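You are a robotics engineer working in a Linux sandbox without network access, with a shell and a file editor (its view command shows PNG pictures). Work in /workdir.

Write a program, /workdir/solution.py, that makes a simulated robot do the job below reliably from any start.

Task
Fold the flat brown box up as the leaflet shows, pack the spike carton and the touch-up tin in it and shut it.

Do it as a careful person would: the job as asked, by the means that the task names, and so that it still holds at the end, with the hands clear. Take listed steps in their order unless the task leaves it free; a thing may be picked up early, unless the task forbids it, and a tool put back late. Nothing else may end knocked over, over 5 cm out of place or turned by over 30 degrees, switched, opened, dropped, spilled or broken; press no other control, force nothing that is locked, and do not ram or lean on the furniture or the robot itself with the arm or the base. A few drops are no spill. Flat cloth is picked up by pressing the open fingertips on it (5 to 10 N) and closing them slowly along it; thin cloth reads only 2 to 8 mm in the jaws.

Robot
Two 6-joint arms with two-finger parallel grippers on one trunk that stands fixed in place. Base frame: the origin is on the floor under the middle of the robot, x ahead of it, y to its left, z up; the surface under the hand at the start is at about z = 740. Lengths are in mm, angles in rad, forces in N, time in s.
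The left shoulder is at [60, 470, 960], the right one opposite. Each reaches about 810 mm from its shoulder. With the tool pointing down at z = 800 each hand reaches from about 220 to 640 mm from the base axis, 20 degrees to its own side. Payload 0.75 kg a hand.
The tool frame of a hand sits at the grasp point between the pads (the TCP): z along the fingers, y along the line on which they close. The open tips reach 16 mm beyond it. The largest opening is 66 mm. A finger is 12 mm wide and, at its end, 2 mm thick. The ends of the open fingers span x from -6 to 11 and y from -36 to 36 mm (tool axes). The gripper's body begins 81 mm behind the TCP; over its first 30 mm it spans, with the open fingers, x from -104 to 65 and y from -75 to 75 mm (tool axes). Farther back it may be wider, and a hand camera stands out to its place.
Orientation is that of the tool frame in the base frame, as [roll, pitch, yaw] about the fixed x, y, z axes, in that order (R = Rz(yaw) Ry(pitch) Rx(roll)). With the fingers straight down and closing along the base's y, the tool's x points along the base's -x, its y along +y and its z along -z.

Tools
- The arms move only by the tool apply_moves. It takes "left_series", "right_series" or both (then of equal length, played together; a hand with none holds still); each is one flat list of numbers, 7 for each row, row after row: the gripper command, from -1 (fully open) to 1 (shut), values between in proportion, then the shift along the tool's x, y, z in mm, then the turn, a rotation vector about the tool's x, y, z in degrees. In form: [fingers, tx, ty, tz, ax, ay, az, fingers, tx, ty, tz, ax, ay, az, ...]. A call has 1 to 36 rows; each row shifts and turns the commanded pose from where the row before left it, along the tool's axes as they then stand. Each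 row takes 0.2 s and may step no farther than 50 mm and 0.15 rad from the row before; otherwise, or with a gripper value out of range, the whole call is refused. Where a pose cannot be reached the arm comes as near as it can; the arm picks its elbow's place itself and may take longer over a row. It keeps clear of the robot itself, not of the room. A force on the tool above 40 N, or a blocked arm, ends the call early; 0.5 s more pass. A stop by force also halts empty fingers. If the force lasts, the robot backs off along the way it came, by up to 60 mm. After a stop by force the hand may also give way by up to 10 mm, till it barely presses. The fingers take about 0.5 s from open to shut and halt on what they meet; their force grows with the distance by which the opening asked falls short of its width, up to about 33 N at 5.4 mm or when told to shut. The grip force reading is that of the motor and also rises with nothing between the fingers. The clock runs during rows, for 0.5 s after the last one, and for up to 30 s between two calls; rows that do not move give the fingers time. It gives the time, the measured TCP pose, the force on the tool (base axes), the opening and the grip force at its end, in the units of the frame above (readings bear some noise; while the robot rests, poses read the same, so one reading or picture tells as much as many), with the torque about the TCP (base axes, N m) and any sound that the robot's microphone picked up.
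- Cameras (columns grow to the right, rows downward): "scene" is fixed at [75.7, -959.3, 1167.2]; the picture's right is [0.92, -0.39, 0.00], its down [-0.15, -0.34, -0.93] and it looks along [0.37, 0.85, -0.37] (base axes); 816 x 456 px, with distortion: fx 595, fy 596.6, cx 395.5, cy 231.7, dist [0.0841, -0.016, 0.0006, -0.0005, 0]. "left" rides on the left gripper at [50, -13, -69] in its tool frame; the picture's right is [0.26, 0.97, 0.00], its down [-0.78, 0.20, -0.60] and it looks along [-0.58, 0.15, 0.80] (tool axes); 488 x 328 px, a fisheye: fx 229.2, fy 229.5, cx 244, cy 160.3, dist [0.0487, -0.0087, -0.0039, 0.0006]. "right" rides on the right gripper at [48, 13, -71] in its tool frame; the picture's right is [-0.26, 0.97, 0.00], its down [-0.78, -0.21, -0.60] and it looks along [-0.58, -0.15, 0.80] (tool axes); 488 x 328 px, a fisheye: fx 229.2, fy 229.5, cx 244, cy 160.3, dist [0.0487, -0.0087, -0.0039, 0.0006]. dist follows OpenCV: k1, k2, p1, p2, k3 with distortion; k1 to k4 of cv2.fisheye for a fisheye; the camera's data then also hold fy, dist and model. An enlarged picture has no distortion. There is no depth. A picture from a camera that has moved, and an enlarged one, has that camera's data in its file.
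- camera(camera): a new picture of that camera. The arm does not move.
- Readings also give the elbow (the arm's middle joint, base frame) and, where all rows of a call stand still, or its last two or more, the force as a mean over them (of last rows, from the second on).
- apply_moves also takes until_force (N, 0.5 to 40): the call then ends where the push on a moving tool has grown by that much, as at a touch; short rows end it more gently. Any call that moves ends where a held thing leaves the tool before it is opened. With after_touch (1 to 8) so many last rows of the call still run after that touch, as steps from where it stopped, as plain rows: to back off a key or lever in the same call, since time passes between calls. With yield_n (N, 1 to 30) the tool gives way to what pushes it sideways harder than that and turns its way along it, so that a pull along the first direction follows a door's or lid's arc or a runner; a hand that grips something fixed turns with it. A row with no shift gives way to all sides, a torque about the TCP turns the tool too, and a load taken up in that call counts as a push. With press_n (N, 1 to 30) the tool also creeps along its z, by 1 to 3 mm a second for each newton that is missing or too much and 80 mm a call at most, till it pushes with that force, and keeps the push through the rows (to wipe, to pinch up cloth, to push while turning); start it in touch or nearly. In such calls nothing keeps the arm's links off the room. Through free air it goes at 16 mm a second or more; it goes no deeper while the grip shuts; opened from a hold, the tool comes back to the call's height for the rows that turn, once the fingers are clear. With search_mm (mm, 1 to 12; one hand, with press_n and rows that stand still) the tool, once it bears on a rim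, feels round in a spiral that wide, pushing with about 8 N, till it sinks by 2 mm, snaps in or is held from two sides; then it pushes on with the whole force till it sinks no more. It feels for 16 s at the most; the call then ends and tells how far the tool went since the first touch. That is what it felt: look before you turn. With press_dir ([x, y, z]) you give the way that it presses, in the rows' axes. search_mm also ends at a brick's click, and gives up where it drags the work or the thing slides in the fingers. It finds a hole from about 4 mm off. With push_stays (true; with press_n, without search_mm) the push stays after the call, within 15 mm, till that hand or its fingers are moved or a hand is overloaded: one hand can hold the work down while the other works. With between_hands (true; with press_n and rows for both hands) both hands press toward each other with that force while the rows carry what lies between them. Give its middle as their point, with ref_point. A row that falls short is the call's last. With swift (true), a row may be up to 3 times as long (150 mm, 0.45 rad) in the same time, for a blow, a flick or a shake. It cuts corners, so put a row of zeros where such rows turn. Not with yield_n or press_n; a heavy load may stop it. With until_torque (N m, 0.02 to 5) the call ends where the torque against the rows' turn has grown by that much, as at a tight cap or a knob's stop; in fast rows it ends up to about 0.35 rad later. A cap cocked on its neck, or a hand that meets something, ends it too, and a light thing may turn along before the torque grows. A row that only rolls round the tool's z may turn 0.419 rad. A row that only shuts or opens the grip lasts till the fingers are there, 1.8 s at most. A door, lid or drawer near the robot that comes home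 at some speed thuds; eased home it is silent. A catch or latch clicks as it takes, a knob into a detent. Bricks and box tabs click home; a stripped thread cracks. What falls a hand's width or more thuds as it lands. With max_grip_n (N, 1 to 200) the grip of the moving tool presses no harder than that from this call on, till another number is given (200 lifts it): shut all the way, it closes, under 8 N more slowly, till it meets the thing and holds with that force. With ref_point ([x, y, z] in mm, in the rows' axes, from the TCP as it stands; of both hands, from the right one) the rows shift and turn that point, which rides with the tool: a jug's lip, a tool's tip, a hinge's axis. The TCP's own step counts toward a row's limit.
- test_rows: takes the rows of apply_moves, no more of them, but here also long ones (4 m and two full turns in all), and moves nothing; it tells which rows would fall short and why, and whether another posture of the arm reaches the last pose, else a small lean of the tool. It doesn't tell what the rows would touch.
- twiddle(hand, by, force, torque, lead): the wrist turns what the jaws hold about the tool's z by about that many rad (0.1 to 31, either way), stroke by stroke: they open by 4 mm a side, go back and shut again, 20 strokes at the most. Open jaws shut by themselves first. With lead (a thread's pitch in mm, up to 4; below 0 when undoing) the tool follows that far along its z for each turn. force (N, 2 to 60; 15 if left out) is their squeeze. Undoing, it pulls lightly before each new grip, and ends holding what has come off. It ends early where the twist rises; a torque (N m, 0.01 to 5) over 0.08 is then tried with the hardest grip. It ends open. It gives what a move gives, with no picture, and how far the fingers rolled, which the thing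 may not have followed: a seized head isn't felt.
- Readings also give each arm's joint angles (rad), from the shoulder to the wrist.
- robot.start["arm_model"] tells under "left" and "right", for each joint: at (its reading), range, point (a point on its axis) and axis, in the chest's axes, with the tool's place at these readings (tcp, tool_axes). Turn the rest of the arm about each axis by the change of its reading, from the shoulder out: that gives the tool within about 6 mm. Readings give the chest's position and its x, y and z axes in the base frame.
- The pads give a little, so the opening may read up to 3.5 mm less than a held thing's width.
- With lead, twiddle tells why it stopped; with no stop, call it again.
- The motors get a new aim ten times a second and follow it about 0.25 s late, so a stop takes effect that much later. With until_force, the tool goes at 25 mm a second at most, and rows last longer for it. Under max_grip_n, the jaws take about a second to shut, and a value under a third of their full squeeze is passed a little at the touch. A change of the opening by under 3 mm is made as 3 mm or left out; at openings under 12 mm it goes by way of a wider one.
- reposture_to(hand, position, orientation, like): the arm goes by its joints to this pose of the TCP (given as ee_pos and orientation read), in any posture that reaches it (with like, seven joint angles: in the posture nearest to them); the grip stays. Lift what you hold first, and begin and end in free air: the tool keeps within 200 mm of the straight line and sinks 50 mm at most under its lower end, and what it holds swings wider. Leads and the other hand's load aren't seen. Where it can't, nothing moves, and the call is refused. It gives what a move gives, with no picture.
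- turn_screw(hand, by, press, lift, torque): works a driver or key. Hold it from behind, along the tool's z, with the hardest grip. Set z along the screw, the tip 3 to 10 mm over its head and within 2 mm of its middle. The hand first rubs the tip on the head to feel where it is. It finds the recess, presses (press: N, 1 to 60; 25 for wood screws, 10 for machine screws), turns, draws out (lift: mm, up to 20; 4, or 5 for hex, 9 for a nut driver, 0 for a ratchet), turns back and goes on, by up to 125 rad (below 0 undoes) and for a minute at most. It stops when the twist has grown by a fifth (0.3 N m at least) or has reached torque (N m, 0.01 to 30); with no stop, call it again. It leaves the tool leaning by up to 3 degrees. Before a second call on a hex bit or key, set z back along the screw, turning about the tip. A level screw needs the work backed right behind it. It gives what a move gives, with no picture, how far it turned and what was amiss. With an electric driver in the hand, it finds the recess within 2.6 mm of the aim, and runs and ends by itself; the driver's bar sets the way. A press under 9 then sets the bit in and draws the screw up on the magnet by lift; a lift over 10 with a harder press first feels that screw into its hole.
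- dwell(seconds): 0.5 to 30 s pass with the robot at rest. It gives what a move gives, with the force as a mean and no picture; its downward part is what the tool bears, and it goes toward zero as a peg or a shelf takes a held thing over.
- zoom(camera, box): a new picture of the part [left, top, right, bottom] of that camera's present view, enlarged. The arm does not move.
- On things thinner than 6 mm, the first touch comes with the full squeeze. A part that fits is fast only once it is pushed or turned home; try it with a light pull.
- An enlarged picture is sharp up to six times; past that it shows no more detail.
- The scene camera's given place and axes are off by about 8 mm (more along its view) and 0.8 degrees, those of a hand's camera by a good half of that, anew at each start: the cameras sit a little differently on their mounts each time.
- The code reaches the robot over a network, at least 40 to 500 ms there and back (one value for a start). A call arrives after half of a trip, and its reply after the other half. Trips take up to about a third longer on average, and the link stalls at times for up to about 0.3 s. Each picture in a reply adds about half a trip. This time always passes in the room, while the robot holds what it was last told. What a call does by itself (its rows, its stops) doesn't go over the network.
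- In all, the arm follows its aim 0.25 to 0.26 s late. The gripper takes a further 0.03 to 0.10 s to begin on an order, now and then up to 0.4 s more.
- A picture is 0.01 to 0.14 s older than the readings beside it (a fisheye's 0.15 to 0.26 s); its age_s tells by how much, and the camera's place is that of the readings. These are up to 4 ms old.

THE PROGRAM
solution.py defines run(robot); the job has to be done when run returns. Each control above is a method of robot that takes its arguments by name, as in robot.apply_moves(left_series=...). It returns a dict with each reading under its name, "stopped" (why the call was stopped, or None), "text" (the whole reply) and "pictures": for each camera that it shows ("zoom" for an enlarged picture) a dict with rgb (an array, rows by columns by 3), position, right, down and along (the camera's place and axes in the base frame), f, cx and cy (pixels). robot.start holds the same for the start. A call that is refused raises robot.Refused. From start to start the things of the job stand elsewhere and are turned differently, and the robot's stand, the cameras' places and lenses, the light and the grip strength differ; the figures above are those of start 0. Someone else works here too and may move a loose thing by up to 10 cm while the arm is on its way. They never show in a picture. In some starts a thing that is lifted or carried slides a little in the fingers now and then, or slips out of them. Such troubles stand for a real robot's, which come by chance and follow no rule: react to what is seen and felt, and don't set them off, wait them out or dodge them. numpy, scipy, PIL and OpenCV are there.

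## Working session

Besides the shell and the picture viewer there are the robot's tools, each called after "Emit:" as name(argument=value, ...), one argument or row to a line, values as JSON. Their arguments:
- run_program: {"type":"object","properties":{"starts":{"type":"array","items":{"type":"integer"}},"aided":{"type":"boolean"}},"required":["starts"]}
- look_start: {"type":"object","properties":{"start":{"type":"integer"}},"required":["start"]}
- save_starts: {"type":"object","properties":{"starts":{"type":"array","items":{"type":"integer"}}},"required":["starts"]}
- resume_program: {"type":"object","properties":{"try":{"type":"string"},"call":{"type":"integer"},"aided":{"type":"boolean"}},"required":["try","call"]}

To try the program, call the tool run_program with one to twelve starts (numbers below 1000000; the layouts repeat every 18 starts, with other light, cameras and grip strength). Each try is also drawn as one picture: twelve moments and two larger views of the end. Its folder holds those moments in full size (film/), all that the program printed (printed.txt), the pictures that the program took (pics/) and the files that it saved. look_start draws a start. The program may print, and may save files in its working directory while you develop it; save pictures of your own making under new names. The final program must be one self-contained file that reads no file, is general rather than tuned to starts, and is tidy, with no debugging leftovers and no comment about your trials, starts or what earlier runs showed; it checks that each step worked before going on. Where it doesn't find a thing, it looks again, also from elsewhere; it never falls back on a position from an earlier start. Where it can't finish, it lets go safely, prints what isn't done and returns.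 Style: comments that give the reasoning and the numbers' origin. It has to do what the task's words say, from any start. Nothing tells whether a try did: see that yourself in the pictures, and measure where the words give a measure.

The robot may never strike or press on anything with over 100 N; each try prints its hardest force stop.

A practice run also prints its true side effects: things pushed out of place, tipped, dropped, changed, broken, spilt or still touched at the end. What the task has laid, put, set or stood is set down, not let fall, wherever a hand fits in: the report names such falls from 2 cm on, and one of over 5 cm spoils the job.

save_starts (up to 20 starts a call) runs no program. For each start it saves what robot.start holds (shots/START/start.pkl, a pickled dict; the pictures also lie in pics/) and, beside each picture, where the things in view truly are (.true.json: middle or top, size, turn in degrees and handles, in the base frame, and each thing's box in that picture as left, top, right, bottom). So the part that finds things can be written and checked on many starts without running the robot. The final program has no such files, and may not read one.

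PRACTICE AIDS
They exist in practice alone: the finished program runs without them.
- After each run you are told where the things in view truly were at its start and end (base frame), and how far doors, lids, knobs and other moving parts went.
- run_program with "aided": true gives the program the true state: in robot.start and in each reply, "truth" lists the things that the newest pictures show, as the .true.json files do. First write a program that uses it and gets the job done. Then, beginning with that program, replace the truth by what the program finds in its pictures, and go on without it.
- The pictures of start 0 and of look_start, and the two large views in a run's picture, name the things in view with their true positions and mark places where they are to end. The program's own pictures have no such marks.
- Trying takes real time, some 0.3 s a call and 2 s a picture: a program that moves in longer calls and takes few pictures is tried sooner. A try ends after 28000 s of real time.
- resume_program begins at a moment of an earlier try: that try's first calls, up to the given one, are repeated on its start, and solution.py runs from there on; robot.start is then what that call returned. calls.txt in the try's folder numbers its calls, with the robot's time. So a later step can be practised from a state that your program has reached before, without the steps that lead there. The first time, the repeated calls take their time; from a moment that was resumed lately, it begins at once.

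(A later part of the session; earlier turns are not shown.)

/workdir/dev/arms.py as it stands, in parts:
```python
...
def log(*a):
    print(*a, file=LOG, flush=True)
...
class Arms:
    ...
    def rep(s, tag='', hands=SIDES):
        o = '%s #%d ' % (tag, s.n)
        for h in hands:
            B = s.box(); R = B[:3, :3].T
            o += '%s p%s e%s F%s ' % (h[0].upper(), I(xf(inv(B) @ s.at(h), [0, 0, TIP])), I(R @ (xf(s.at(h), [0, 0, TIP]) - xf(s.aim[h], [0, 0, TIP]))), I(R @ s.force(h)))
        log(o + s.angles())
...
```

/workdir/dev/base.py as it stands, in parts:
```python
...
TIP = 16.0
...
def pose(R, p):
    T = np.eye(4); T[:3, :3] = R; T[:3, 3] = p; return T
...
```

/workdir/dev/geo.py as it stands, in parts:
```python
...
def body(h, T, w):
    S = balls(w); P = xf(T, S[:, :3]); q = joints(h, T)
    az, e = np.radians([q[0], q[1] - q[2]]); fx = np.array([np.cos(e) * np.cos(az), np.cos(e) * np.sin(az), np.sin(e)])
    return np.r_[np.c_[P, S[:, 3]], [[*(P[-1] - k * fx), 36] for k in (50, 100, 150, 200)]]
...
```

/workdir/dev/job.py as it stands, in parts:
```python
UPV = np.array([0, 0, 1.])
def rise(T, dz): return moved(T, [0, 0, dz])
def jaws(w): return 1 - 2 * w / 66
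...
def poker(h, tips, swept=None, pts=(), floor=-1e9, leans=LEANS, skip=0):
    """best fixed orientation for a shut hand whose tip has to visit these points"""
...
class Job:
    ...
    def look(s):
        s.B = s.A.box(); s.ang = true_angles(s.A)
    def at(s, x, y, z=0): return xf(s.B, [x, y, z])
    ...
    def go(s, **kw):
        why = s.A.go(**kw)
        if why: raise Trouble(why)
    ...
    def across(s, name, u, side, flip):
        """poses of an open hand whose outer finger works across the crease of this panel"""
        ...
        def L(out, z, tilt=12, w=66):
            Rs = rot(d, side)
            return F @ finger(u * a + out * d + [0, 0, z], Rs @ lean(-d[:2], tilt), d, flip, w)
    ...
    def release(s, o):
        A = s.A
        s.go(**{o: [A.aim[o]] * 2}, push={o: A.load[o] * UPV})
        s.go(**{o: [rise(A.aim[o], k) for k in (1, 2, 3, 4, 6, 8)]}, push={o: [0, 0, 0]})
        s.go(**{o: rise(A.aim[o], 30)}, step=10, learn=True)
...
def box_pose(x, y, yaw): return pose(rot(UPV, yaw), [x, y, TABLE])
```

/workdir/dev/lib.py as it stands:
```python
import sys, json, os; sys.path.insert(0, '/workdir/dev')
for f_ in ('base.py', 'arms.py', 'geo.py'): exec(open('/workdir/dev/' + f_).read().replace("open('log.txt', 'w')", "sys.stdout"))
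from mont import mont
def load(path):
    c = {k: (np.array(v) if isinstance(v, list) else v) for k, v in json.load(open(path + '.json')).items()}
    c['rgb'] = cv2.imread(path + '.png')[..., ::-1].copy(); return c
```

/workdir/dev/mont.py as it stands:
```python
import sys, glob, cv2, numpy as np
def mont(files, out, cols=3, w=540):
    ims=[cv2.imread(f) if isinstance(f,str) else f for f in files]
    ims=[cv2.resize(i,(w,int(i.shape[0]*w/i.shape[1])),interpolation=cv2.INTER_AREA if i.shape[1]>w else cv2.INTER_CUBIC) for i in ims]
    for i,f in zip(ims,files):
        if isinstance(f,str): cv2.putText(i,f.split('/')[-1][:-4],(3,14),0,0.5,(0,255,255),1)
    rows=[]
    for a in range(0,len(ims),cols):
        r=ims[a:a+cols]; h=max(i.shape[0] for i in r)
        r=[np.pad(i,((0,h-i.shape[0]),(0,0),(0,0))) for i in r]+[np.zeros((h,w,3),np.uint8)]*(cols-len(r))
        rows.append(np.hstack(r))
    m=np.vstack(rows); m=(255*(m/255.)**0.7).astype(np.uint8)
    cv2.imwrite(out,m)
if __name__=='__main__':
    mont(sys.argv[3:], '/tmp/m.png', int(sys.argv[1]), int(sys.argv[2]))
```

```bash
cd /workdir/dev; cat job.py
```

```text
UPV = np.array([0, 0, 1.])
def rise(T, dz): return moved(T, [0, 0, dz])
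def jaws(w): return 1 - 2 * w / 66
def width(g): return 33 * (1 - g)
def cs(deg): return np.cos(np.radians(deg)), np.sin(np.radians(deg))
class Trouble(Exception): pass
def clear(S, pts):
    return (cdist(S[:, :3], pts) - S[:, 3:]).min() if len(pts) else 99.0
LEANS = [(0, 0)] + [(t, a) for t in (12, 24, 36, 44) for a in range(0, 360, 30)]
def give(h, T, F):
    """how far the soft arm gives way under the force F at its fingertip"""
    J = jac(h, joints(h, T), TIP)[:3]
    return np.linalg.norm(J @ (J.T @ F / STIFF)) / 1000
def poker(h, tips, swept=None, pts=(), floor=-1e9, leans=LEANS, skip=0):
    """best fixed orientation for a shut hand whose tip has to visit these points"""
    best = (floor, None); tips = np.array(tips, float)
    for tilt, az in leans:
        z = lean(cs(az), tilt); plain = frame(z, np.cross(tips[0] - SH[h], -UPV))
        if min(ease(h, pose(plain, p - TIP * z)) for p in tips) - tilt / 12 < best[0]: continue
        for r in range(0, 360, 30):
            R = plain @ rot(UPV, r); Ts = [pose(R, p - TIP * z) for p in tips]; cost = tilt / 12 + min(r, 360 - r) / 90
            m = min(min(ease(h, T) for T in Ts), 35)
            if m - cost < best[0]: continue
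            S = [body(h, T, 0) for T in Ts]; m = min(m, min(room(k) for k in S))
            if swept is not None and m - cost > best[0]: m = min(m, min(gap(k, u) for k, u in zip(S, swept)) - 10)
            if m - cost > best[0]: m = min([m] + [clear(k[skip:], u) + 12 for k, u in zip(S, pts)])
            if m - cost > best[0]: best = (m - cost, R)
    return best
class Job:
    def __init__(s, robot, state=None):
        s.A = Arms(robot, state); s.look()
    def look(s):
        s.B = s.A.box(); s.ang = true_angles(s.A)
    def at(s, x, y, z=0): return xf(s.B, [x, y, z])
    def tip(s, h): return xf(s.A.at(h), [0, 0, TIP])
    def err(s, h): return s.tip(h) - xf(s.A.aim[h], [0, 0, TIP])
    def go(s, **kw):
        why = s.A.go(**kw)
        if why: raise Trouble(why)
    # ---- planning
    def pair(s, options, spots, pts, load=None):
        """options: (cost, key poses with openings, anything). Picks hand, option and the other hand's hold."""
        ranked = []
        for cost, keys, what in options:
            for h in SIDES:
                m = min(min(ease(h, T) for T, w in keys), 35)
                if np.abs(np.diff([ik(h, T)[4] for T, w in keys])).max() > 150: continue
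                if m > -10 and load is not None: m = min(m, 72 - give(h, keys[0][0], load))
                if m < -10: continue
                S = [body(h, T, w) for T, w in keys]
                ranked.append((min(m, min(room(k) for k in S)) - cost, h, np.vstack(S), what))
        ranked.sort(key=lambda c: -c[0]); best = (-15, None)
        for m, h, S, what in ranked[:12]:
            if m <= best[0]: break
            for cost, p in spots(what):
                k, R = poker(OTHER[h], [p], [S], [pts], best[0] + cost)
                if R is not None and min(m, k - cost) > best[0]: best = (min(m, k - cost), (h, what, pose(R, p - TIP * R[:, 2])))
        return best
    def free(s, path, pts):
        """least clearance along a list of {hand: pose} moved through in joint space"""
        worst = 99; w = {h: width(s.A.grip[h]) for h in SIDES}
        for a, b in zip(path, path[1:]):
            Q = {h: (joints(h, a[h]), joints(h, b[h])) for h in SIDES}
            for t in np.linspace(0, 1, 9)[1:]:
                S = {h: body(h, fk(h, Q[h][0] + t * (Q[h][1] - Q[h][0])), w[h]) for h in SIDES}
                worst = min(worst, gap(*S.values()) - 5, *[min(room(k), clear(k, pts), k[0, 2] - TABLE - 30) for h, k in S.items() if a[h] is not b[h]])
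        return worst
    def park(s, h, high=150):
        y = 330 if h == 'left' else -330
        return tip_pose([370, y, TABLE + high], lean([1, 0], 5), [-y + SH[h][1], 310, 0])
    def travel(s, goal, grips={}):
        """lifts the hands, swings them over their goals and lowers them onto these"""
        A = s.A; pts = card(s.B, s.ang); top = max(pts[:, 2].max() if len(pts) else 0, TABLE + 25) + 30
        over = lambda T: rise(T, max(0, top + TIP + 14 - T[2, 3]))
        a = {h: over(A.aim[h]) if h in goal else A.aim[h] for h in SIDES}; b = {h: over(goal[h]) if h in goal else a[h] for h in SIDES}
        s.go(**{h: a[h] for h in goal}, push={h: [0, 0, 0] for h in goal}, step=20)
        A.grip.update(grips)
        P = {h: over(s.park(h)) if h in goal else a[h] for h in SIDES}; mix = lambda l, r: {'left': l['left'], 'right': r['right']}
        ways = [[a, b], [a, mix(b, a), b], [a, mix(a, b), b], [a, mix(P, a), mix(P, b), b], [a, mix(a, P), mix(b, P), b], [a, P, b]]
        best = (-1e9, None)
        for way in ways:
            m = s.free(way, pts)
            if m > best[0]: best = (m, way)
            if m > 8: break
        if best[0] < 5: log('   tight travel %.0f' % best[0])
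        s.go(**{h: [w[h] for w in best[1][1:]] for h in goal}, swing=True, step=40)
        s.go(**goal, step=20, learn=True)
    # ---- steps
    def across(s, name, u, side, flip):
        """poses of an open hand whose outer finger works across the crease of this panel"""
        par, H, d, _ = PANELS[name]; d = np.array([*d, 0.]); F = s.B @ placed(s.ang)[par]
        F = pose(s.B[:3, :3], [*xf(F, [*H, 0])[:2], TABLE]); a = np.cross(d, UPV)
        def L(out, z, tilt=12, w=66):
            Rs = rot(d, side)
            return F @ finger(u * a + out * d + [0, 0, z], Rs @ lean(-d[:2], tilt), d, flip, w)
        L.d = F[:3, :3] @ d; L.spot = lambda back, aside=0: xf(F, (u + aside) * a - back * d + [0, 0, 3]); L.name = (u, side, flip)
        return L
    def plan_fold(s, name):
        R = DEPTH[name[:4]]; options = []
        for u in (-36, 0, 36):
            for side in (-24, -12, 0, 12, 24):
                for flip in (1, -1):
                    L = s.across(name, u, side, flip)
                    options.append((abs(side) / 5, [(L(R + 10, 0), 66), (L(0.6 * R, 0.8 * R), 66), (L(-10, 0.8 * R, 22, 45), 45), (L(-0.6 * R, 0.4 * R, 30, 25), 25)], L))
        pts = np.vstack([card(s.B, {**s.ang, name: t}) for t in (90, 135)])
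        return s.pair(options, lambda L: [(0, L.spot(80)), (1, L.spot(100)), (3, L.spot(95, 15)), (3, L.spot(95, -15))], pts, 15 * L.d)
    def hold(s, o, N):
        s.go(**{o: s.A.aim[o]}, press=3, along=-UPV, hold=6)
        s.go(**{o: [s.A.aim[o]] * 6}, press=N, along=-UPV, hold=6)
    def release(s, o):
        A = s.A
        s.go(**{o: [A.aim[o]] * 2}, push={o: A.load[o] * UPV})
        s.go(**{o: [rise(A.aim[o], k) for k in (1, 2, 3, 4, 6, 8)]}, push={o: [0, 0, 0]})
        s.go(**{o: rise(A.aim[o], 30)}, step=10, learn=True)
    def grab_edge(s, h, L, R, Hd, F, down):
        """holder down, the worker's outer finger slid along the table onto the edge"""
        o = OTHER[h]; A = s.A
        s.travel({h: L(R + 12, 18), o: rise(Hd, 22)}, {h: -1, o: 1})
        s.hold(o, down)
        s.go(**{h: A.aim[h]}, press=3, along=-UPV, hold=6); z = s.tip(h)[2] - xf(L(R, 0), [0, 0, TIP])[2]
        M = lambda *k, **kw: rise(L(*k, **kw), z); log('   table at %.1f' % z)
        s.go(**{h: M(R - 1, 0)}, press=3, along=-UPV, push={h: -0.45 * F * L.d}, step=1.5, hold=2); A.rep('edge')
        s.go(**{h: M(R - 3, 0), o: A.aim[o]}, push={h: -F * L.d, o: A.load[o] + 0.5 * F * L.d}, step=0.5, hold=1)
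        return M
    def fold(s, name, station, F=15):
        A = s.A; R = DEPTH[name[:4]]; m, plan = s.ready(lambda: s.plan_fold(name), station, 9)
        h, L, Hd = plan; o = OTHER[h]; d = L.d; log('== fold', name, 'margin %.0f' % m, h, L.name)
        M = s.grab_edge(h, L, R, Hd, F, 24); A.rep('push')
        arc = lambda t, r, lead=0, **k: M(r * cs(t)[0], r * cs(t)[1] + lead, **k)
        c, n = cs(35)
        s.go(**{h: [arc(t, R - k, 2) for t, k in ((2, 4), (5, 5), (8, 6), (11, 7), (14, 8), (17, 9), (20, 9), (24, 9), (28, 9), (33, 9), (39, 8), (46, 6))]}, push={h: -F * (c * d + n * UPV) + 5 * UPV}, step=2.6, hold=3); A.rep('lifted', [h])
        s.go(**{h: arc(50, R + 2, 4)}, push={h: -2 * d}, step=2)
        s.go(**{h: M(R + 14, 30)}, push={h: [0, 0, 0]}, step=10, learn=True)
        s.go(**{h: M(R + 10, 5)}, step=10); A.rep('set', [h])
        if A.T[TRUE[name]]['now'] < 12: raise Trouble('slipped')
        r = R - 14
        s.go(**{h: [arc(t, r) for t in range(15, 76, 10)]}, push={h: -4 * d}, step=10)
        ws = [(t, float(np.interp(t, [85, 125], [66, 25]))) for t in range(85, 136, 10)]
        K = lambda t, w: (arc(t, r, tilt=np.interp(t, [75, 135], [12, 30]), w=w), jaws(w))
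        s.go(**{h: [K(*k) for k in ws]}, push={h: 5 * unit(-UPV - d)}, step=10); A.rep('135', [h])
        for N, rows in ((12, 4), (18, 32)):
            s.go(**{h: [A.aim[h]] * 3}, press=N, along=-UPV - 0.5 * d, hold=rows); A.rep('over %d' % N, [h])
        s.go(**{h: [K(*k) for k in ws[:1:-1]]}, push={h: [0, 0, 0]}, step=5)
        s.go(**{h: [K(*ws[1]), (M(26, r + 4), -1), M(26, 75)]}, step=10, learn=True)
        s.release(o); A.rep('rest', [h])
        s.look()
    def plan_ear(s, name):
        sx = 1 if name[-1] == 'R' else -1; sy = -1 if name[0] == 'f' else 1; options = []
        for flip in (1, -1):
            def P(t, inward=0, flip=flip):
                c, n = cs(t); u = np.array([-sx * n, sy * c, 0]); c, n = cs(max(t, -6)); across = np.array([sx * c, sy * n, 0])
                return s.B @ tip_pose([sx * (86.5 - inward), sy * 78.3, 24] + 34 * u, -UPV, flip * across)
            options.append((0, [(P(t), 20) for t in (-27, 30, 65, 100, 141)], P))
        spots = [(0, s.at(-sx * 25, -sy * 40, 3)), (1, s.at(0, -sy * 55, 3)), (2, s.at(-sx * 25, -sy * 60, 3))]
        return s.pair(options, lambda P: spots, card(s.B, s.ang, skip=[name]))
    def ear(s, name, station):
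        A = s.A; m, plan = s.ready(lambda: s.plan_ear(name), station, 8)
        h, P, Hd = plan; o = OTHER[h]; log('== ear', name, 'margin %.0f' % m, h)
        s.travel({h: P(-27), o: rise(Hd, 22)}, {h: -1, o: 1}); s.hold(o, 20)
        s.go(**{h: [(P(-18), jaws(30)), (P(-6), 1)]}, hold=2); A.rep('grip %.1f' % A.r[h + '_gripper_width'])
        s.go(**{h: [P(t, 3 * (t > 60)) for t in range(1, 142, 7)]}, turn=8, hold=22); A.rep('over', [h])
        s.go(**{h: [P(t, 6) for t in range(134, 83, -7)] + [jaws(26)]}, turn=8, hold=2)
        s.release(o); A.rep('rest', []); s.look()
    def plan_front(s):
        options = []
        for u in (-10, 0, 10):
            for side in (-20, -10, 0, 10, 20):
                for flip in (1, -1):
                    L = s.across('front', u, side, flip)
                    keys = [(121, 0, 16, 66), (122, 5, 30, 66), (8, 40, 17, 66), (49, 29, -14, 0), (23, 71, -14, 0), (110, 100, 40, 50), (110, 37, 40, 50), (7, 37, 40, 50), (2, 20, 0, 10)]
                    options.append((abs(side) / 4 + abs(u) / 4, [(L(*k), k[3]) for k in keys], L))
        pts = card(s.B, {**s.ang, 'front': 90})
        return s.pair(options, lambda L: [(0, L.spot(100)), (1, L.spot(100, 30)), (1, L.spot(100, -30))], pts)
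    def steps(s, h, tag, way, **kw):
        for w in way: s.go(**{h: [w]}, **kw); s.A.rep(tag, [h])
    def front(s, station):
        A = s.A; m, plan = s.ready(s.plan_front, station, 8)
        h, L, Hd = plan; o = OTHER[h]; d = L.d; log('== front', 'margin %.0f' % m, h, L.name)
        M = s.grab_edge(h, L, 107, Hd, 8, 20); A.rep('push')
        K = lambda *keys: [(M(*k), jaws(k[3])) for k in keys]
        inner = lambda out, z, tilt, w: (out + w * cs(tilt)[0], z - w * cs(tilt)[1], tilt, w)
        s.go(**{h: [M(x, z) for x, z in ((103, 6), (101, 14), (98, 22), (94, 30), (88, 38), (80, 46))]}, push={h: -7 * d}, step=2.6)
        s.go(**{h: A.aim[h]}, push={h: -3 * d}, hold=8); A.rep('held', [h])
        s.go(**{h: [M(112, 44), M(122, 6, 30)]}, push={h: [0, 0, 0]}, step=12); A.rep('set', [h])
        s.go(**{h: [M(*k) for k in ((100, 6, 30), (84, 10, 30), (68, 19, 30), (50, 29, 28), (33, 37, 24), (16, 40, 20), (8, 40, 17))]}, push={h: -4 * d}, step=6, hold=16); A.rep('up', [h])
        G = lambda t, tilt: M(53 * cs(t)[0] + 2 + 24 * cs(tilt)[1], 53 * cs(t)[1] + 2 + 24 * cs(tilt)[0], tilt, 0)
        s.go(**{h: [M(45, 40, 15), M(78, 62, 8), G(45, 8)]}, push={h: [0, 0, 0]}, step=10); A.rep('astride', [h])
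        s.go(**{h: [1, 1]}, hold=2); A.rep('grip %.1f' % A.r[h + '_gripper_width'], [h])
        s.go(**{h: [G(35, 0), G(20, -6), G(4, -14)]}, push={h: -5 * UPV}, step=5, hold=20); A.rep('curl', [h])
        s.go(**{h: [G(20, -14), G(40, -14), G(55, -14), G(60, -14)]}, push={h: [0, 0, 0]}, step=5, hold=8); A.rep('raised', [h])
        s.go(**{h: [G(45, -14), jaws(50)]}, step=6, hold=3); A.rep('let go', [h])
        s.go(**{h: [rise(A.aim[h], 50), M(110, 100, 40, 50), M(110, 37, 40, 50)]}, step=14); A.rep('back', [h])
        A.save('s3'); s.roll(h, M, d)
    def roll(s, h, M, d):
        A = s.A; K = lambda *keys: [(M(*k), jaws(k[3])) for k in keys]
        s.go(**{h: K(*[(k, 37, 40, 50) for k in (70, 30, 8)])}, push={h: -3 * d - 1 * UPV}, step=6); A.rep('roll', [h])
        s.go(**{h: K((6, 34, 30, 50), (5, 31, 20, 50))}, push={h: -2 * d - 4 * UPV}, step=4, turn=4); A.rep('tilt', [h])
        s.steps(h, 'down', K((4, 26, 12, 42), (3, 18, 5, 36), (3, 8, 0, 32), (3, 6, 0, 24), (2, 6, 0, 16)), push={h: -1 * d - 5 * UPV}, step=3, turn=4)
        s.go(**{h: [1]}, push={h: -2 * d}, hold=6); A.rep('shut %.1f' % A.r[h + '_gripper_width'], [h])
        look(A, s.at(0, -60, 40), 110)
        s.go(**{h: [jaws(40)]}, push={h: [0, 0, 0]}, hold=3); A.rep('open', [h])
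        A.save('s4')
        s.look()
    def slide(s, x, y, yaw, about=0):
        """presses on the blank with both hands and takes its point (0, about) to x, y"""
        A = s.A; to = box_pose(x, y, yaw + (0 if s.B[0, 0] > 0 else 180)) @ pose(np.eye(3), [0, -about, 0])
        mid = pose(np.eye(3), [0, 70, 0]); at = lambda t: between(s.B @ mid, to @ mid, t) @ inv(mid)
        Bs = [at(t) for t in (0, 0.5, 1)]; best = (-15, None)
        a, b = ('right', 'left') if s.B[0, 0] > 0 else ('left', 'right')
        ys = [(u, v) for u in (-110, -30, 20) for v in (110, 170, 230) if 190 < v - u < 290 and (u > -80 or s.ang.get('front', 0) < 5)]
        for choice in [{a: u, b: v} for u, v in ys] + [{h: u} for h in SIDES for u in (0, 200)]:
            got = {}; m = 35 if len(choice) == 2 else -2; S = None
            for h, p in choice.items():
                tips = [xf(B, [0, p, 3]) for B in Bs]; k, R = poker(h, tips, S, [card(B, s.ang) for B in Bs], best[0])
                m = min(m, k)
                if R is None or m <= best[0]: break
                got[h] = (p, R); S = [body(h, pose(R, t - TIP * R[:, 2]), 0) for t in tips]
            else: best = (m, got)
        if not best[1]: raise Trouble('cannot slide')
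        got = best[1]; log('== slide', I(to[:2, 3]), 'margin %.0f' % best[0], {h: g[0] for h, g in got.items()})
        P = lambda h, B: pose(got[h][1], xf(B, [0, got[h][0], 3]) - TIP * got[h][1][:, 2])
        s.travel({h: rise(P(h, s.B), 22) if h in got else s.park(h) for h in SIDES}, {h: 1 for h in got})
        s.go(**{h: rise(P(h, s.B), 12) for h in got}, step=5)
        s.go(**{h: A.aim[h] for h in got}, press=3, hold=5)
        s.go(**{h: [A.aim[h]] * 3 for h in got}, press=PRESS, hold=4)
        off = {h: s.err(h) * [1, 1, 0] + (A.aim[h] - P(h, s.B))[:3, 3] for h in got}
        way = lambda h: P(h, to)[:3, 3] - P(h, s.B)[:3, 3]
        s.go(**{h: [moved(P(h, at(t)), off[h]) for t in np.linspace(0, 1, 6)[1:]] for h in got}, push={h: 3 * unit(way(h) + 1e-6) for h in got}, step=8, press=PRESS)
        lag = {h: -s.err(h) * [1, 1, 0] for h in got}
        if max(np.linalg.norm(v) for v in lag.values()) > 4: s.go(**{h: moved(A.aim[h], lag[h]) for h in got}, step=4, hold=2, press=PRESS)
        here = {h: moved(A.aim[h], s.err(h)) for h in got}
        s.go(**{h: [rise(here[h], k) for k in (2, 4, 8)] for h in got}, push={h: [0, 0, 0] for h in got}, step=14)
        s.go(**{h: rise(here[h], 40) for h in got}, step=14, learn=True); A.rep('slid', [])
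        s.look()
    def ready(s, plan, station, need=3):
        """slides the blank to the station unless the step is in easy reach where it lies"""
        got = plan()
        for _ in range(3):
            x, y, yaw, about = station; R = s.B[:3, :3] * np.sign(s.B[0, 0])
            there = np.linalg.norm(s.at(0, about)[:2] - (x, y)) < 7 and abs(np.degrees(np.arctan2(R[1, 0], R[0, 0])) - yaw) < 2.5
            if got[0] >= need or there: break
            s.slide(*station); got = plan()
        if not got[1]: raise Trouble('out of reach')
        return got
PRESS = 8
DEPTH = {'side': 53, 'wing': 46.5, 'flap': 46}
def box_pose(x, y, yaw): return pose(rot(UPV, yaw), [x, y, TABLE])
```

```bash
cd /workdir/dev; cat e18.py; echo ------; cat e21.py; echo -----; cat mk.sh last.sh rec.py
```

```text
def run(robot):
    try: work(robot)
    except (Trouble, RuntimeError) as e: log('TROUBLE', e)
def work(robot):
    J = Job(robot); A = J.A
    near, far = ('L', 'R') if J.B[0, 0] > 0 else ('R', 'L')
    J.fold('side' + near, (415, -85, 9, 0))
    J.fold('side' + far, (370, -125, 4, 0))
    A.save('s1')
    for n in ('bear' + near, 'bear' + far, 'fear' + near, 'fear' + far): J.ear(n, (372, -3, 0, 0))
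    look(A, J.at(0, 0, 30), 130)
    A.save('s2')
    J.front((380, -20, 0, 0))
------
def run(robot):
    try: work(robot)
    except (Trouble, RuntimeError) as e: log('TROUBLE', e)
def work(robot):
    J = Job(robot, '/workdir/dev/s4.pkl'); A = J.A; s = J; h = 'left'
    J.B = box_pose(374, 3, -180); L = J.across('front', 10, 10, 1); M = lambda *k: rise(L(*k), 5.8); d = L.d
    s.go(**{h: [M(3, 14, 0, 40), (M(2, 14, 0, 9), jaws(20))]}, step=4); A.rep('20', [h])
    for k in range(3):
        s.go(**{h: [1]}, hold=20); A.rep('shut %.1f' % A.r[h + '_gripper_width'], [h])
        s.go(**{h: [jaws(14)]}, hold=4); A.rep('open %.1f' % A.r[h + '_gripper_width'], [h])
    for N in (10, 16, 24):
        s.go(**{h: [jaws(16), M(2, 16, 0, 9)]}, push={h: [0, 0, 0]}, step=4, learn=True); A.rep('up', [h])
        s.go(**{h: [1]}, hold=10, max_grip_n=N); A.rep('grip %d %.1f %.1f' % (N, A.r[h + '_gripper_width'], A.r[h + '_grip_force']), [h])
        for F in (10, 18, 25):
            s.go(**{h: [A.aim[h]] * 2}, press=F, along=-UPV, hold=3); A.rep('press %d' % F, [h])
            if s.tip(h)[2] < 752: break
    s.go(**{h: [jaws(50)]}, push={h: [0, 0, 0]}, hold=3, max_grip_n=200); A.rep('open', [h])
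    look(A, s.at(0, -60, 40), 110)
-----
#!/bin/bash
cd /workdir/dev; cat "$@" > ../solution.py; python3 -m py_compile ../solution.py
#!/bin/bash
# last.sh [n runs] [cols] [width]: logs of the newest runs and montage of their pictures
ds=$(ls -d /workdir/runs/*/ | sort | tail -${1:-1}); f=""
for d in $ds; do echo $d; cat $d/log.txt | cut -c1-${W:-220}; grep -A30 Traceback $d/printed.txt; f="$f $(ls $d/pics/*.png | grep -v /000_)"; done
[ -n "$(echo $f)" ] && python3 /workdir/dev/mont.py ${2:-3} ${3:-520} $f
"""rec.py RUN FROM TO: measured tips, commanded offsets and the true box per call"""
exec(open('/workdir/dev/lib.py').read())
import glob
R=pickle.load(open(glob.glob('/workdir/runs/%s*/rec.pkl'%sys.argv[1])[-1],'rb'))
for n,cmd,aim,r in R:
    if int(sys.argv[2])<=n<=int(sys.argv[3]):
        b=[t for t in r.get('truth') or [] if t['name']=='flat brown box']; o='%d '%n
        for h in SIDES:
            T=pose(Rot.from_euler('xyz',r[h+'_orientation']).as_matrix(),r[h+'_ee_pos']); p=xf(T,[0,0,16])
            o+='%s %s c%s F%s '%(h[0],I(p-[0,0,740]),I(xf(cmd[h],[0,0,16])-p),I(r[h+'_ft_force']))
        print(o,(I(b[0]['centre']),b[0]['yaw']) if b else '')
```

```bash
cd /workdir; ls runs/043_start3 runs/043_start3/pics runs/042_start3/pics; dev/last.sh 2 2 800 2>&1 | sed 's/,74[12]) y/)/; s/ t0//'; cat dev/e22.py; cat shots/3/pics/000_scene.true.json | python3 -c "
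import json,sys
for t in json.load(sys.stdin): print(t)
" 2>&1 | cut -c1-400
```

```text
runs/042_start3/pics:
180_zoom.json
180_zoom.png

runs/043_start3:
calls.txt
film
film.png
log.txt
pics
printed.txt
rec.pkl
solution.py

runs/043_start3/pics:
208_zoom.json
208_zoom.png
/workdir/runs/042_start3/
roll #132 L p(-12,-65,61) e(1,3,3) F(4,-5,3) box(374,1)-179 FW=90 IW=69 LBE=81 LFE=91 LS=82 RBE=80 RFE=90 RS=84 WT=8 
tilt #133 L p(-9,-60,44) e(3,1,-1) F(5,-4,4) box(374,1)-179 FW=90 IW=98 LBE=81 LFE=91 LS=82 RBE=80 RFE=91 RS=84 WT=12 
down #134 L p(-8,-61,39) e(3,2,3) F(6,-4,7) box(374,1)-179 FW=90 IW=109 LBE=81 LFE=91 LS=82 RBE=80 RFE=91 RS=84 WT=14 
   !! 135 ['stopped in row 4 (left hand): the held thing left the tool; the commanded pose is now the measured one']
   !! 136 ['stopped in row 2 (left hand): the held thing left the tool; the commanded pose is now the measured one']
down #137 L p(-8,-63,28) e(2,0,3) F(0,1,6) box(374,2)-179 FW=90 IW=120 LBE=81 LFE=90 LS=85 RBE=80 RFE=90 RS=85 WT=21 
down #138 L p(-8,-64,14) e(2,1,0) F(1,-2,4) box(374,2)-179 FW=90 IW=124 LBE=81 LFE=90 LS=87 RBE=80 RFE=90 RS=87 WT=25 
down #139 L p(-7,-68,9) e(3,1,-3) F(-8,10,0) box(374,2)-179 FW=90 IW=126 LBE=81 LFE=90 LS=87 RBE=80 RFE=90 RS=87 WT=33 
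down #140 L p(-7,-72,6) e(3,0,-5) F(-8,10,0) box(374,2)-179 FW=90 IW=122 LBE=81 LFE=90 LS=87 RBE=80 RFE=90 RS=87 WT=47 
shut 8.6 #141 L p(-7,-75,7) e(2,-4,-5) F(2,-5,-5) box(374,3)-180 FW=90 IW=121 LBE=81 LFE=90 LS=88 RBE=80 RFE=90 RS=88 WT=58 
open #143 L p(-6,-71,10) e(3,1,-2) F(-2,4,-3) box(374,3)-180 FW=89 IW=111 LBE=81 LFE=90 LS=88 RBE=80 RFE=90 RS=88 WT=43 
saved s4 at call 143
/workdir/runs/043_start3/
20 #144 L p(-7,-74,19) e(4,5,0) F(-7,12,-4) box(375,3)-180 FW=90 IW=124 LBE=81 LFE=90 LS=88 RBE=80 RFE=90 RS=88 WT=46 
shut 8.6 #145 L p(-7,-75,19) e(4,3,0) F(-4,7,-1) box(375,4)-180 FW=90 IW=121 LBE=81 LFE=90 LS=88 RBE=80 RFE=90 RS=88 WT=59 
open 14.2 #146 L p(-8,-75,19) e(3,3,0) F(-2,5,-6) box(375,4)-180 FW=90 IW=120 LBE=81 LFE=90 LS=88 RBE=80 RFE=90 RS=88 WT=56 
shut 8.6 #147 L p(-8,-76,20) e(3,2,0) F(-4,7,-1) box(375,4)180 FW=90 IW=120 LBE=81 LFE=90 LS=88 RBE=80 RFE=90 RS=88 WT=59 
open 14.2 #148 L p(-8,-76,20) e(3,2,0) F(-5,7,-3) box(375,4)180 FW=90 IW=120 LBE=81 LFE=90 LS=88 RBE=80 RFE=90 RS=88 WT=55 
shut 8.6 #149 L p(-8,-75,20) e(3,2,0) F(-4,6,0) box(375,5)180 FW=90 IW=121 LBE=81 LFE=90 LS=88 RBE=80 RFE=90 RS=88 WT=59 
open 14.2 #150 L p(-8,-75,20) e(3,2,1) F(-4,7,-4) box(375,5)180 FW=90 IW=120 LBE=81 LFE=90 LS=88 RBE=80 RFE=90 RS=88 WT=55 
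up #151 L p(-8,-75,20) e(3,2,-1) F(-3,6,-5) box(375,5)180 FW=90 IW=120 LBE=81 LFE=90 LS=88 RBE=80 RFE=90 RS=88 WT=55 
grip 10 9.2 11.6 #152 L p(-8,-75,22) e(4,1,0) F(4,0,-3) box(374,6)180 FW=90 IW=120 LBE=81 LFE=90 LS=88 RBE=80 RFE=90 RS=88 WT=59 
press 10 #153 L p(-8,-75,21) e(4,1,0) F(4,1,13) box(374,6)180 FW=90 IW=120 LBE=81 LFE=90 LS=88 RBE=80 RFE=90 RS=88 WT=60 
press 18 #154 L p(-9,-75,19) e(3,1,0) F(3,2,17) box(374,6)180 FW=90 IW=119 LBE=81 LFE=90 LS=88 RBE=80 RFE=90 RS=88 WT=60 
press 25 #155 L p(-10,-75,8) e(2,1,0) F(0,5,17) box(374,6)180 FW=90 IW=119 LBE=81 LFE=90 LS=88 RBE=80 RFE=90 RS=88 WT=61 
up #156 L p(-9,-77,14) e(3,-1,-7) F(-3,6,-6) box(374,6)180 FW=90 IW=120 LBE=81 LFE=90 LS=88 RBE=80 RFE=90 RS=88 WT=58 
grip 16 9.2 14.8 #157 L p(-8,-76,18) e(4,0,-3) F(-1,5,-5) box(374,6)180 FW=90 IW=120 LBE=81 LFE=90 LS=88 RBE=80 RFE=90 RS=88 WT=59 
press 10 #158 L p(-8,-75,17) e(4,0,0) F(5,1,4) box(374,7)180 FW=90 IW=120 LBE=81 LFE=90 LS=88 RBE=80 RFE=90 RS=88 WT=60 
press 18 #159 L p(-8,-75,16) e(4,0,0) F(3,0,18) box(374,7)180 FW=90 IW=119 LBE=81 LFE=90 LS=88 RBE=80 RFE=90 RS=88 WT=60 
press 25 #160 L p(-9,-75,10) e(3,0,0) F(4,0,20) box(374,7)180 FW=90 IW=119 LBE=81 LFE=90 LS=88 RBE=80 RFE=90 RS=88 WT=61 
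up #161 L p(-11,-76,13) e(1,-1,-9) F(-2,6,-5) box(374,7)180 FW=90 IW=119 LBE=81 LFE=90 LS=88 RBE=80 RFE=90 RS=88 WT=57 
grip 24 8.6 24.6 #162 L p(-10,-75,17) e(1,-1,-4) F(-1,4,-12) box(374,8,743) y179 t1 BW=2 FW=90 IW=121 LBE=81 LFE=90 LS=88 RBE=80 RFE=90 RS=88 WT=59 
press 10 #163 L p(-10,-75,13) e(0,-1,0) F(3,-1,5) box(374,8)179 FW=90 IW=120 LBE=81 LFE=90 LS=88 RBE=80 RFE=90 RS=88 WT=60 
press 18 #164 L p(-11,-75,13) e(0,-1,0) F(5,1,21) box(374,8)179 FW=90 IW=119 LBE=81 LFE=90 LS=88 RBE=80 RFE=90 RS=88 WT=60 
press 25 #165 L p(-11,-75,13) e(0,-1,0) F(3,2,26) box(374,8)179 FW=90 IW=119 LBE=81 LFE=90 LS=88 RBE=80 RFE=90 RS=88 WT=60 
open #166 L p(-15,-80,8) e(-5,-5,-4) F(0,0,-1) box(374,7)179 FW=89 IW=110 LBE=81 LFE=90 LS=88 RBE=80 RFE=90 RS=88 WT=50 
def run(robot):
    try: work(robot)
    except (Trouble, RuntimeError) as e: log('TROUBLE', e)
def work(robot):
    J = Job(robot, '/workdir/dev/s1.pkl'); A = J.A; s = J
    h, o = 'right', 'left'
    M = s.across('sideL', 36, 24, -1); d = M.d; r = 42
    arc = lambda t, r, lead=0, **k: M(r * cs(t)[0], r * cs(t)[1] + lead, **k)
    K = lambda t: (arc(t, r, tilt=np.interp(t, [75, 135], [12, 30]), w=float(np.interp(t, [85, 125], [66, 25]))), jaws(float(np.interp(t, [85, 125], [66, 25]))))
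    for top, F, hold in ((140, 7, 15), (140, 7, 15), (150, 12, 15), (160, 20, 15), (165, 25, 30)):
        c, n = cs(top - 10)
        s.go(**{h: [K(t) for t in range(85, 141, 10)] + [K(top)]}, push={h: F * (c * UPV - n * d)}, step=8, hold=hold); A.rep('over %d %d' % (top, F), [h])
        if top == 160: look(A, s.at(-60, 0, 20), 90)
        s.go(**{h: [K(t) for t in range(135, 70, -10)] + [M(22, r + 4)]}, push={h: [0, 0, 0]}, step=8); A.rep('rest', [])
    robot.dwell(seconds=20); s.go(**{h: [M(24, r + 4)]}); A.rep('later', [])
time_s
things
```

View /tmp/m.png

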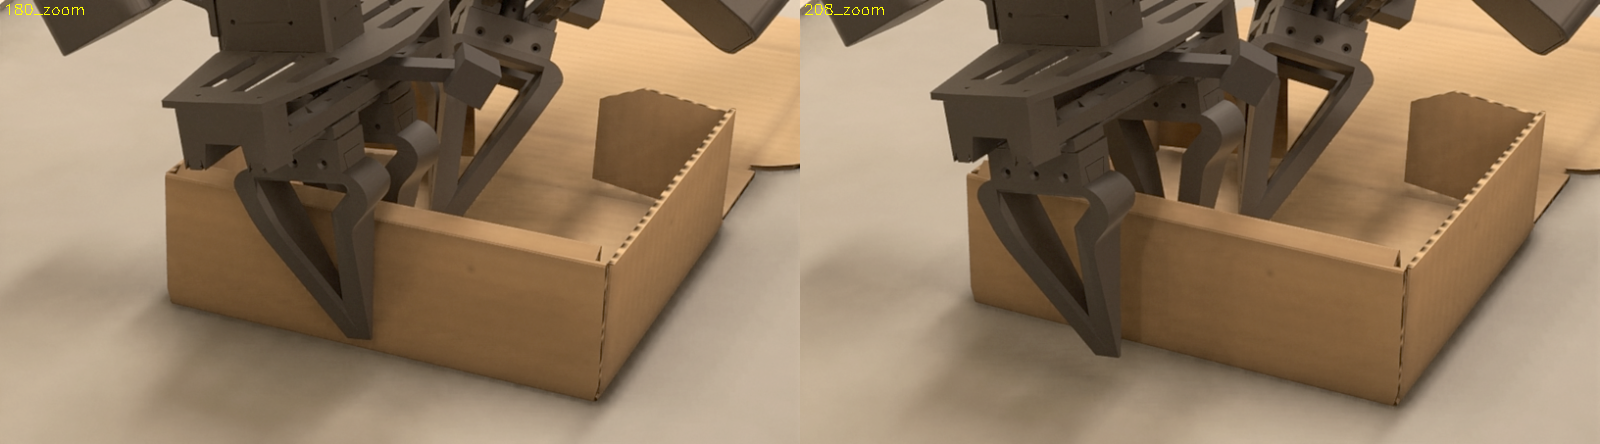

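```bash
cd /workdir/dev; python3 - <<'E'
import json
d=json.load(open('/workdir/shots/3/pics/000_scene.true.json'))
for t in d['things']: print(t)
E
cat > e21.py <<'E'
def run(robot):
    try: work(robot)
    except (Trouble, RuntimeError) as e: log('TROUBLE', e)
def work(robot):
    J = Job(robot, '/workdir/dev/s4.pkl'); A = J.A; s = J; h = 'left'; o = 'right'
    J.B = box_pose(374, 3, -180); L = J.across('front', 10, 10, 1); M = lambda *k: rise(L(*k), 5.8); d = L.d
    s.go(**{h: [M(3, 14, 0, 40), (M(2, 14, 0, 9), jaws(20))]}, step=4); A.rep('20', [h])
    s.go(**{h: [1]}, hold=6, max_grip_n=8); A.rep('shut %.1f' % A.r[h + '_gripper_width'], [h])
    s.release(o); s.look()
    S = body(h, A.at(h), 9); best = (-99, None, None)
    for x in (-70, -55, -40, 40, 55, 70):
        p = s.at(x, -77, 58); k, R = poker(o, [p], [S], [], best[0])
        log(x, k)
        if R is not None: best = (k, R, p)
    k, R, p = best; T = pose(R, p - TIP * R[:, 2]); log('R', R[:, 2], R[:, 1])
    s.go(**{o: rise(A.aim[o], 70)}, step=15)
    s.go(**{o: rise(T, 30)}, step=15); s.go(**{o: rise(T, 12)}, step=6, learn=True); A.rep('over')
    s.go(**{o: A.aim[o]}, press=3, along=-UPV, hold=6); A.rep('touch')
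    look(A, s.at(0, -60, 40), 110)
    for F in (10, 18, 26, 30):
        s.go(**{o: [A.aim[o]] * 3}, press=F, along=-UPV, hold=10); A.rep('press %d' % F)
    look(A, s.at(0, -60, 40), 110)
    for w in (12, 16, 0, 30):
        s.go(**{h: [jaws(w)]}, hold=6, max_grip_n=200); A.rep('w %.1f' % A.r[h + '_gripper_width'])
    s.release(o); A.rep('rel')
    look(A, s.at(0, -60, 40), 110)
E
./mk.sh base.py arms.py geo.py job.py e21.py
```

```text
{'name': 'flat brown box', 'centre': [442.0, 9.0, 742.0], 'size': [173.0, 163.0, 3.0], 'yaw': -164.0, 'tilt': 0, 'foot_top_z': [740.0, 743.0], 'box': [328, 248, 461, 305]}
{'name': 'spike carton', 'centre': [620.0, 271.0, 750.0], 'size': [95.0, 50.0, 20.0], 'yaw': 24.0, 'tilt': 0, 'foot_top_z': [740.0, 760.0], 'box': [129, 306, 223, 342]}
{'name': 'flat brown box inside', 'top': [442.0, 8.0, 743.0], 'size': [146.0, 126.0], 'yaw': -164.0}
{'name': 'touch-up tin', 'centre': [347.0, 264.0, 750.0], 'size': [54.0, 54.0, 21.0], 'yaw': 120.0, 'tilt': 0, 'foot_top_z': [740.0, 761.0], 'box': [347, 354, 397, 399]}
{'name': 'flat brown box right side', 'centre': [333.0, -23.0, 742.0], 'moves': 'turns', 'axis': [-0.28, 0.96, 0.0], 'pivot': [359.0, -15.0, 742.0], 'now': -0.0, 'shut_open': [90.0, 0.0], 'box': [451, 256, 493, 308]}
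{'name': 'flat brown box right front ear', 'centre': [303.0, 81.0, 742.0], 'handles': [[301.0, 103.0, 742.0]], 'moves': 'turns', 'axis': [0.96, 0.28, 0.0], 'pivot': [311.0, 52.0, 742.0], 'now': -0.0, 'shut_open': [90.0, 0.0], 'box': [449, 303, 489, 330]}
{'name': 'flat brown box right back ear', 'centre': [364.0, -126.0, 742.0], 'handles': [[375.0, -146.0, 742.0]], 'moves': 'turns', 'axis': [-0.96, -0.28, 0.0], 'pivot': [355.0, -98.0, 742.0], 'now': -0.0, 'shut_open': [90.0, 0.0], 'box': [462, 241, 493, 258]}
{'name': 'flat brown box inner wall', 'centre': [395.0, 170.0, 742.0], 'handles': [[389.0, 187.0, 742.0]], 'moves': 'turns', 'axis': [0.96, 0.28, 0.0], 'pivot': [402.0, 145.0, 742.0], 'now': 0.0, 'shut_open': [90.0, 0.0], 'box': [307, 315, 444, 350]}
{'name': 'flat brown box wall top', 'centre': [403.0, 142.0, 742.0], 'moves': 'turns', 'axis': [0.96, 0.28, 0.0], 'pivot': [404.0, 138.0, 742.0], 'now': -0.0, 'shut_open': [90.0, 0.0], 'box': [317, 313, 445, 327]}
{'name': 'flat brown box front wall', 'centre': [411.0, 113.0, 742.0], 'moves': 'turns', 'axis': [0.96, 0.28, 0.0], 'pivot': [419.0, 88.0, 742.0], 'now': 0.0, 'shut_open': [90.0, 0.0], 'box': [315, 294, 451, 326]}
{'name': 'flat brown box back wall', 'centre': [473.0, -94.0, 742.0], 'moves': 'turns', 'axis': [-0.96, -0.28, 0.0], 'pivot': [465.0, -69.0, 742.0], 'now': -0.1, 'shut_open': [90.0, 0.0], 'box': [355, 236, 462, 255]}
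{'name': 'flat brown box right lid wing', 'centre': [404.0, -225.0, 741.0], 'handles': [[392.0, -242.0, 741.0]], 'moves': 'turns', 'axis': [-0.28, 0.96, 0.0], 'pivot': [423.0, -217.0, 741.0], 'now': -0.0, 'shut_open': [90.0, 0.0], 'box': [460, 212, 490, 242]}
{'name': 'flat brown box left front ear', 'centre': [520.0, 144.0, 742.0], 'handles': [[503.0, 163.0, 742.0]], 'moves': 'turns', 'axis': [0.96, 0.28, 0.0], 'pivot': [529.0, 117.0, 742.0], 'now': -0.0, 'shut_open': [90.0, 0.0], 'box': [284, 290, 326, 315]}
{'name': 'flat brown box left side', 'centre': [551.0, 41.0, 742.0], 'moves': 'turns', 'axis': [0.28, -0.96, 0.0], 'pivot': [525.0, 34.0, 742.0], 'now': -0.0, 'shut_open': [90.0, 0.0], 'box': [292, 246, 354, 294]}
{'name': 'flat brown box lid', 'centre': [502.0, -193.0, 741.0], 'moves': 'turns', 'axis': [-0.96, -0.28, 0.0], 'pivot': [480.0, -120.0, 741.0], 'now': 0.1, 'shut_open': [90.0, 0.0], 'box': [365, 207, 467, 242]}
{'name': 'flat brown box left back ear', 'centre': [581.0, -62.0, 742.0], 'handles': [[577.0, -87.0, 742.0]], 'moves': 'turns', 'axis': [-0.96, -0.28, 0.0], 'pivot': [573.0, -33.0, 742.0], 'now': -0.0, 'shut_open': [90.0, 0.0], 'box': [325, 233, 361, 249]}
```

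Emit:
resume_program(
  try="042_start3",
  call=143,
  aided=true,
)

```text
start 3: the program ran to its end; ended at 405 s after 7 calls; force stops 0; side effects: kit box front is still touched; kit box inner is still touched; picture: runs/044_start3/film.png
truly, at the start (base frame, mm): flat brown box middle [442.0, 9.0, 742.0], turned -164.0 degrees; spike carton middle [620.0, 271.0, 750.0], turned 24.0 degrees; flat brown box inside top [442.0, 8.0, 743.0], turned -164.0 degrees; touch-up tin middle [347.0, 264.0, 750.0], turned 120.0 degrees; flat brown box right side middle [333.0, -23.0, 742.0], turned to -0.0 degrees (shut 90.0, open 0.0); flat brown box right front ear middle [303.0, 81.0, 742.0], turned to -0.0 degrees (shut 90.0, open 0.0); flat brown box right back ear middle [364.0, -126.0, 742.0], turned to -0.0 degrees (shut 90.0, open 0.0); flat brown box inner wall middle [395.0, 170.0, 742.0], turned to 0.0 degrees (shut 90.0, open 0.0); flat brown box wall top middle [403.0, 142.0, 742.0], turned to -0.0 degrees (shut 90.0, open 0.0); flat brown box front wall middle [411.0, 113.0, 742.0], turned to 0.0 degrees (shut 90.0, open 0.0); flat brown box back wall middle [473.0, -94.0, 742.0], turned to -0.1 degrees (shut 90.0, open 0.0); flat brown box right lid wing middle [404.0, -225.0, 741.0], turned to -0.0 degrees (shut 90.0, open 0.0); flat brown box left front ear middle [520.0, 144.0, 742.0], turned to -0.0 degrees (shut 90.0, open 0.0); flat brown box left side middle [551.0, 41.0, 742.0], turned to -0.0 degrees (shut 90.0, open 0.0); flat brown box lid middle [502.0, -193.0, 741.0], turned to 0.1 degrees (shut 90.0, open 0.0); flat brown box left back ear middle [581.0, -62.0, 742.0], turned to -0.0 degrees (shut 90.0, open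 0.0)
truly, at the end (base frame, mm): flat brown box middle [375.0, 9.0, 742.0], turned 177.0 degrees; spike carton middle [620.0, 271.0, 750.0], turned 24.0 degrees; flat brown box inside top [375.0, 8.0, 744.0], turned 177.0 degrees; touch-up tin middle [347.0, 264.0, 750.0], turned 120.0 degrees; flat brown box inner wall middle [380.0, 84.0, 773.0], turned to 119.7 degrees (shut 90.0, open 0.0); flat brown box front wall middle [380.0, 90.0, 770.0], turned to 90.5 degrees (shut 90.0, open 0.0); flat brown box wall top middle [380.0, 87.0, 798.0], turned to 59.8 degrees (shut 90.0, open 0.0); flat brown box left front ear middle [438.0, 84.0, 771.0], turned to 90.0 degrees (shut 90.0, open 0.0); flat brown box right front ear middle [322.0, 90.0, 771.0], turned to 90.0 degrees (shut 90.0, open 0.0); flat brown box right side middle [288.0, 14.0, 769.0], turned to 88.1 degrees (shut 90.0, open 0.0); flat brown box left side middle [463.0, 4.0, 769.0], turned to 88.1 degrees (shut 90.0, open 0.0); flat brown box right back ear middle [312.0, -71.0, 769.0], turned to 80.0 degrees (shut 90.0, open 0.0); flat brown box left back ear middle [429.0, -77.0, 769.0], turned to 80.7 degrees (shut 90.0, open 0.0); flat brown box back wall middle [369.0, -99.0, 742.0], turned to 0.5 degrees (shut 90.0, open 0.0); flat brown box lid middle [363.0, -202.0, 741.0], turned to 0.1 degrees (shut 90.0, open 0.0); flat brown box right lid wing middle [261.0, -199.0, 742.0], turned to 0.6 degrees (shut 90.0, open 0.0)
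truly, parts that move: flat brown box right side turns from 90 (shut) to 0 (open) degrees: -0 at the start, -0 to 88.1 on the way, 88.1 at the end; flat brown box right front ear turns from 90 (shut) to 0 (open) degrees: -0 at the start, -0 to 90 on the way, 90 at the end; flat brown box right back ear turns from 90 (shut) to 0 (open) degrees: -0 at the start, -0 to 80 on the way, 80 at the end; flat brown box inner wall turns from 90 (shut) to 0 (open) degrees: 0 at the start, 0 to 123.7 on the way, 119.7 at the end; flat brown box wall top turns from 90 (shut) to 0 (open) degrees: -0 at the start, -0 to 59.8 on the way, 59.8 at the end; flat brown box front wall turns from 90 (shut) to 0 (open) degrees: 0 at the start, 0 to 90.5 on the way, 90.5 at the end; flat brown box back wall turns from 90 (shut) to 0 (open) degrees: -0.1 at the start, -0.1 to 0.5 on the way, 0.5 at the end; flat brown box right lid wing turns from 90 (shut) to 0 (open) degrees: -0 at the start, -0 to 0.6 on the way, 0.6 at the end
```

```bash
cd /workdir; dev/last.sh 1 2 800 2>&1 | sed 's/,74[12]) y/)/; s/ t0//'
```

```text
/workdir/runs/044_start3/
20 #144 L p(-7,-74,19) e(4,5,0) F(-7,12,-4) box(375,3)-180 FW=90 IW=124 LBE=81 LFE=90 LS=88 RBE=80 RFE=90 RS=88 WT=46 
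shut 10.3 #145 L p(-7,-75,19) e(4,4,-1) F(-6,10,0) box(375,3)-180 FW=90 IW=121 LBE=81 LFE=90 LS=88 RBE=80 RFE=90 RS=88 WT=57 
-70 -29.421970231757285
-55 -29.421970231757285
-40 -29.421970231757285
40 -6.370908337802466
55 6.411294118779604
70 13.366529271685003
R [ 0.6  0.3 -0.7] [-0.5  0.9  0. ]
   !! 150 ['right hand out of reach, approached as far as the arm can: row 14 (row 14: joint 4 at its end (1 is at the shoulder); short by 9.0 mm and 0.105 rad)']
TROUBLE out of reach
ls: cannot access '/workdir/runs/044_start3//pics/*.png': No such file or directory
```

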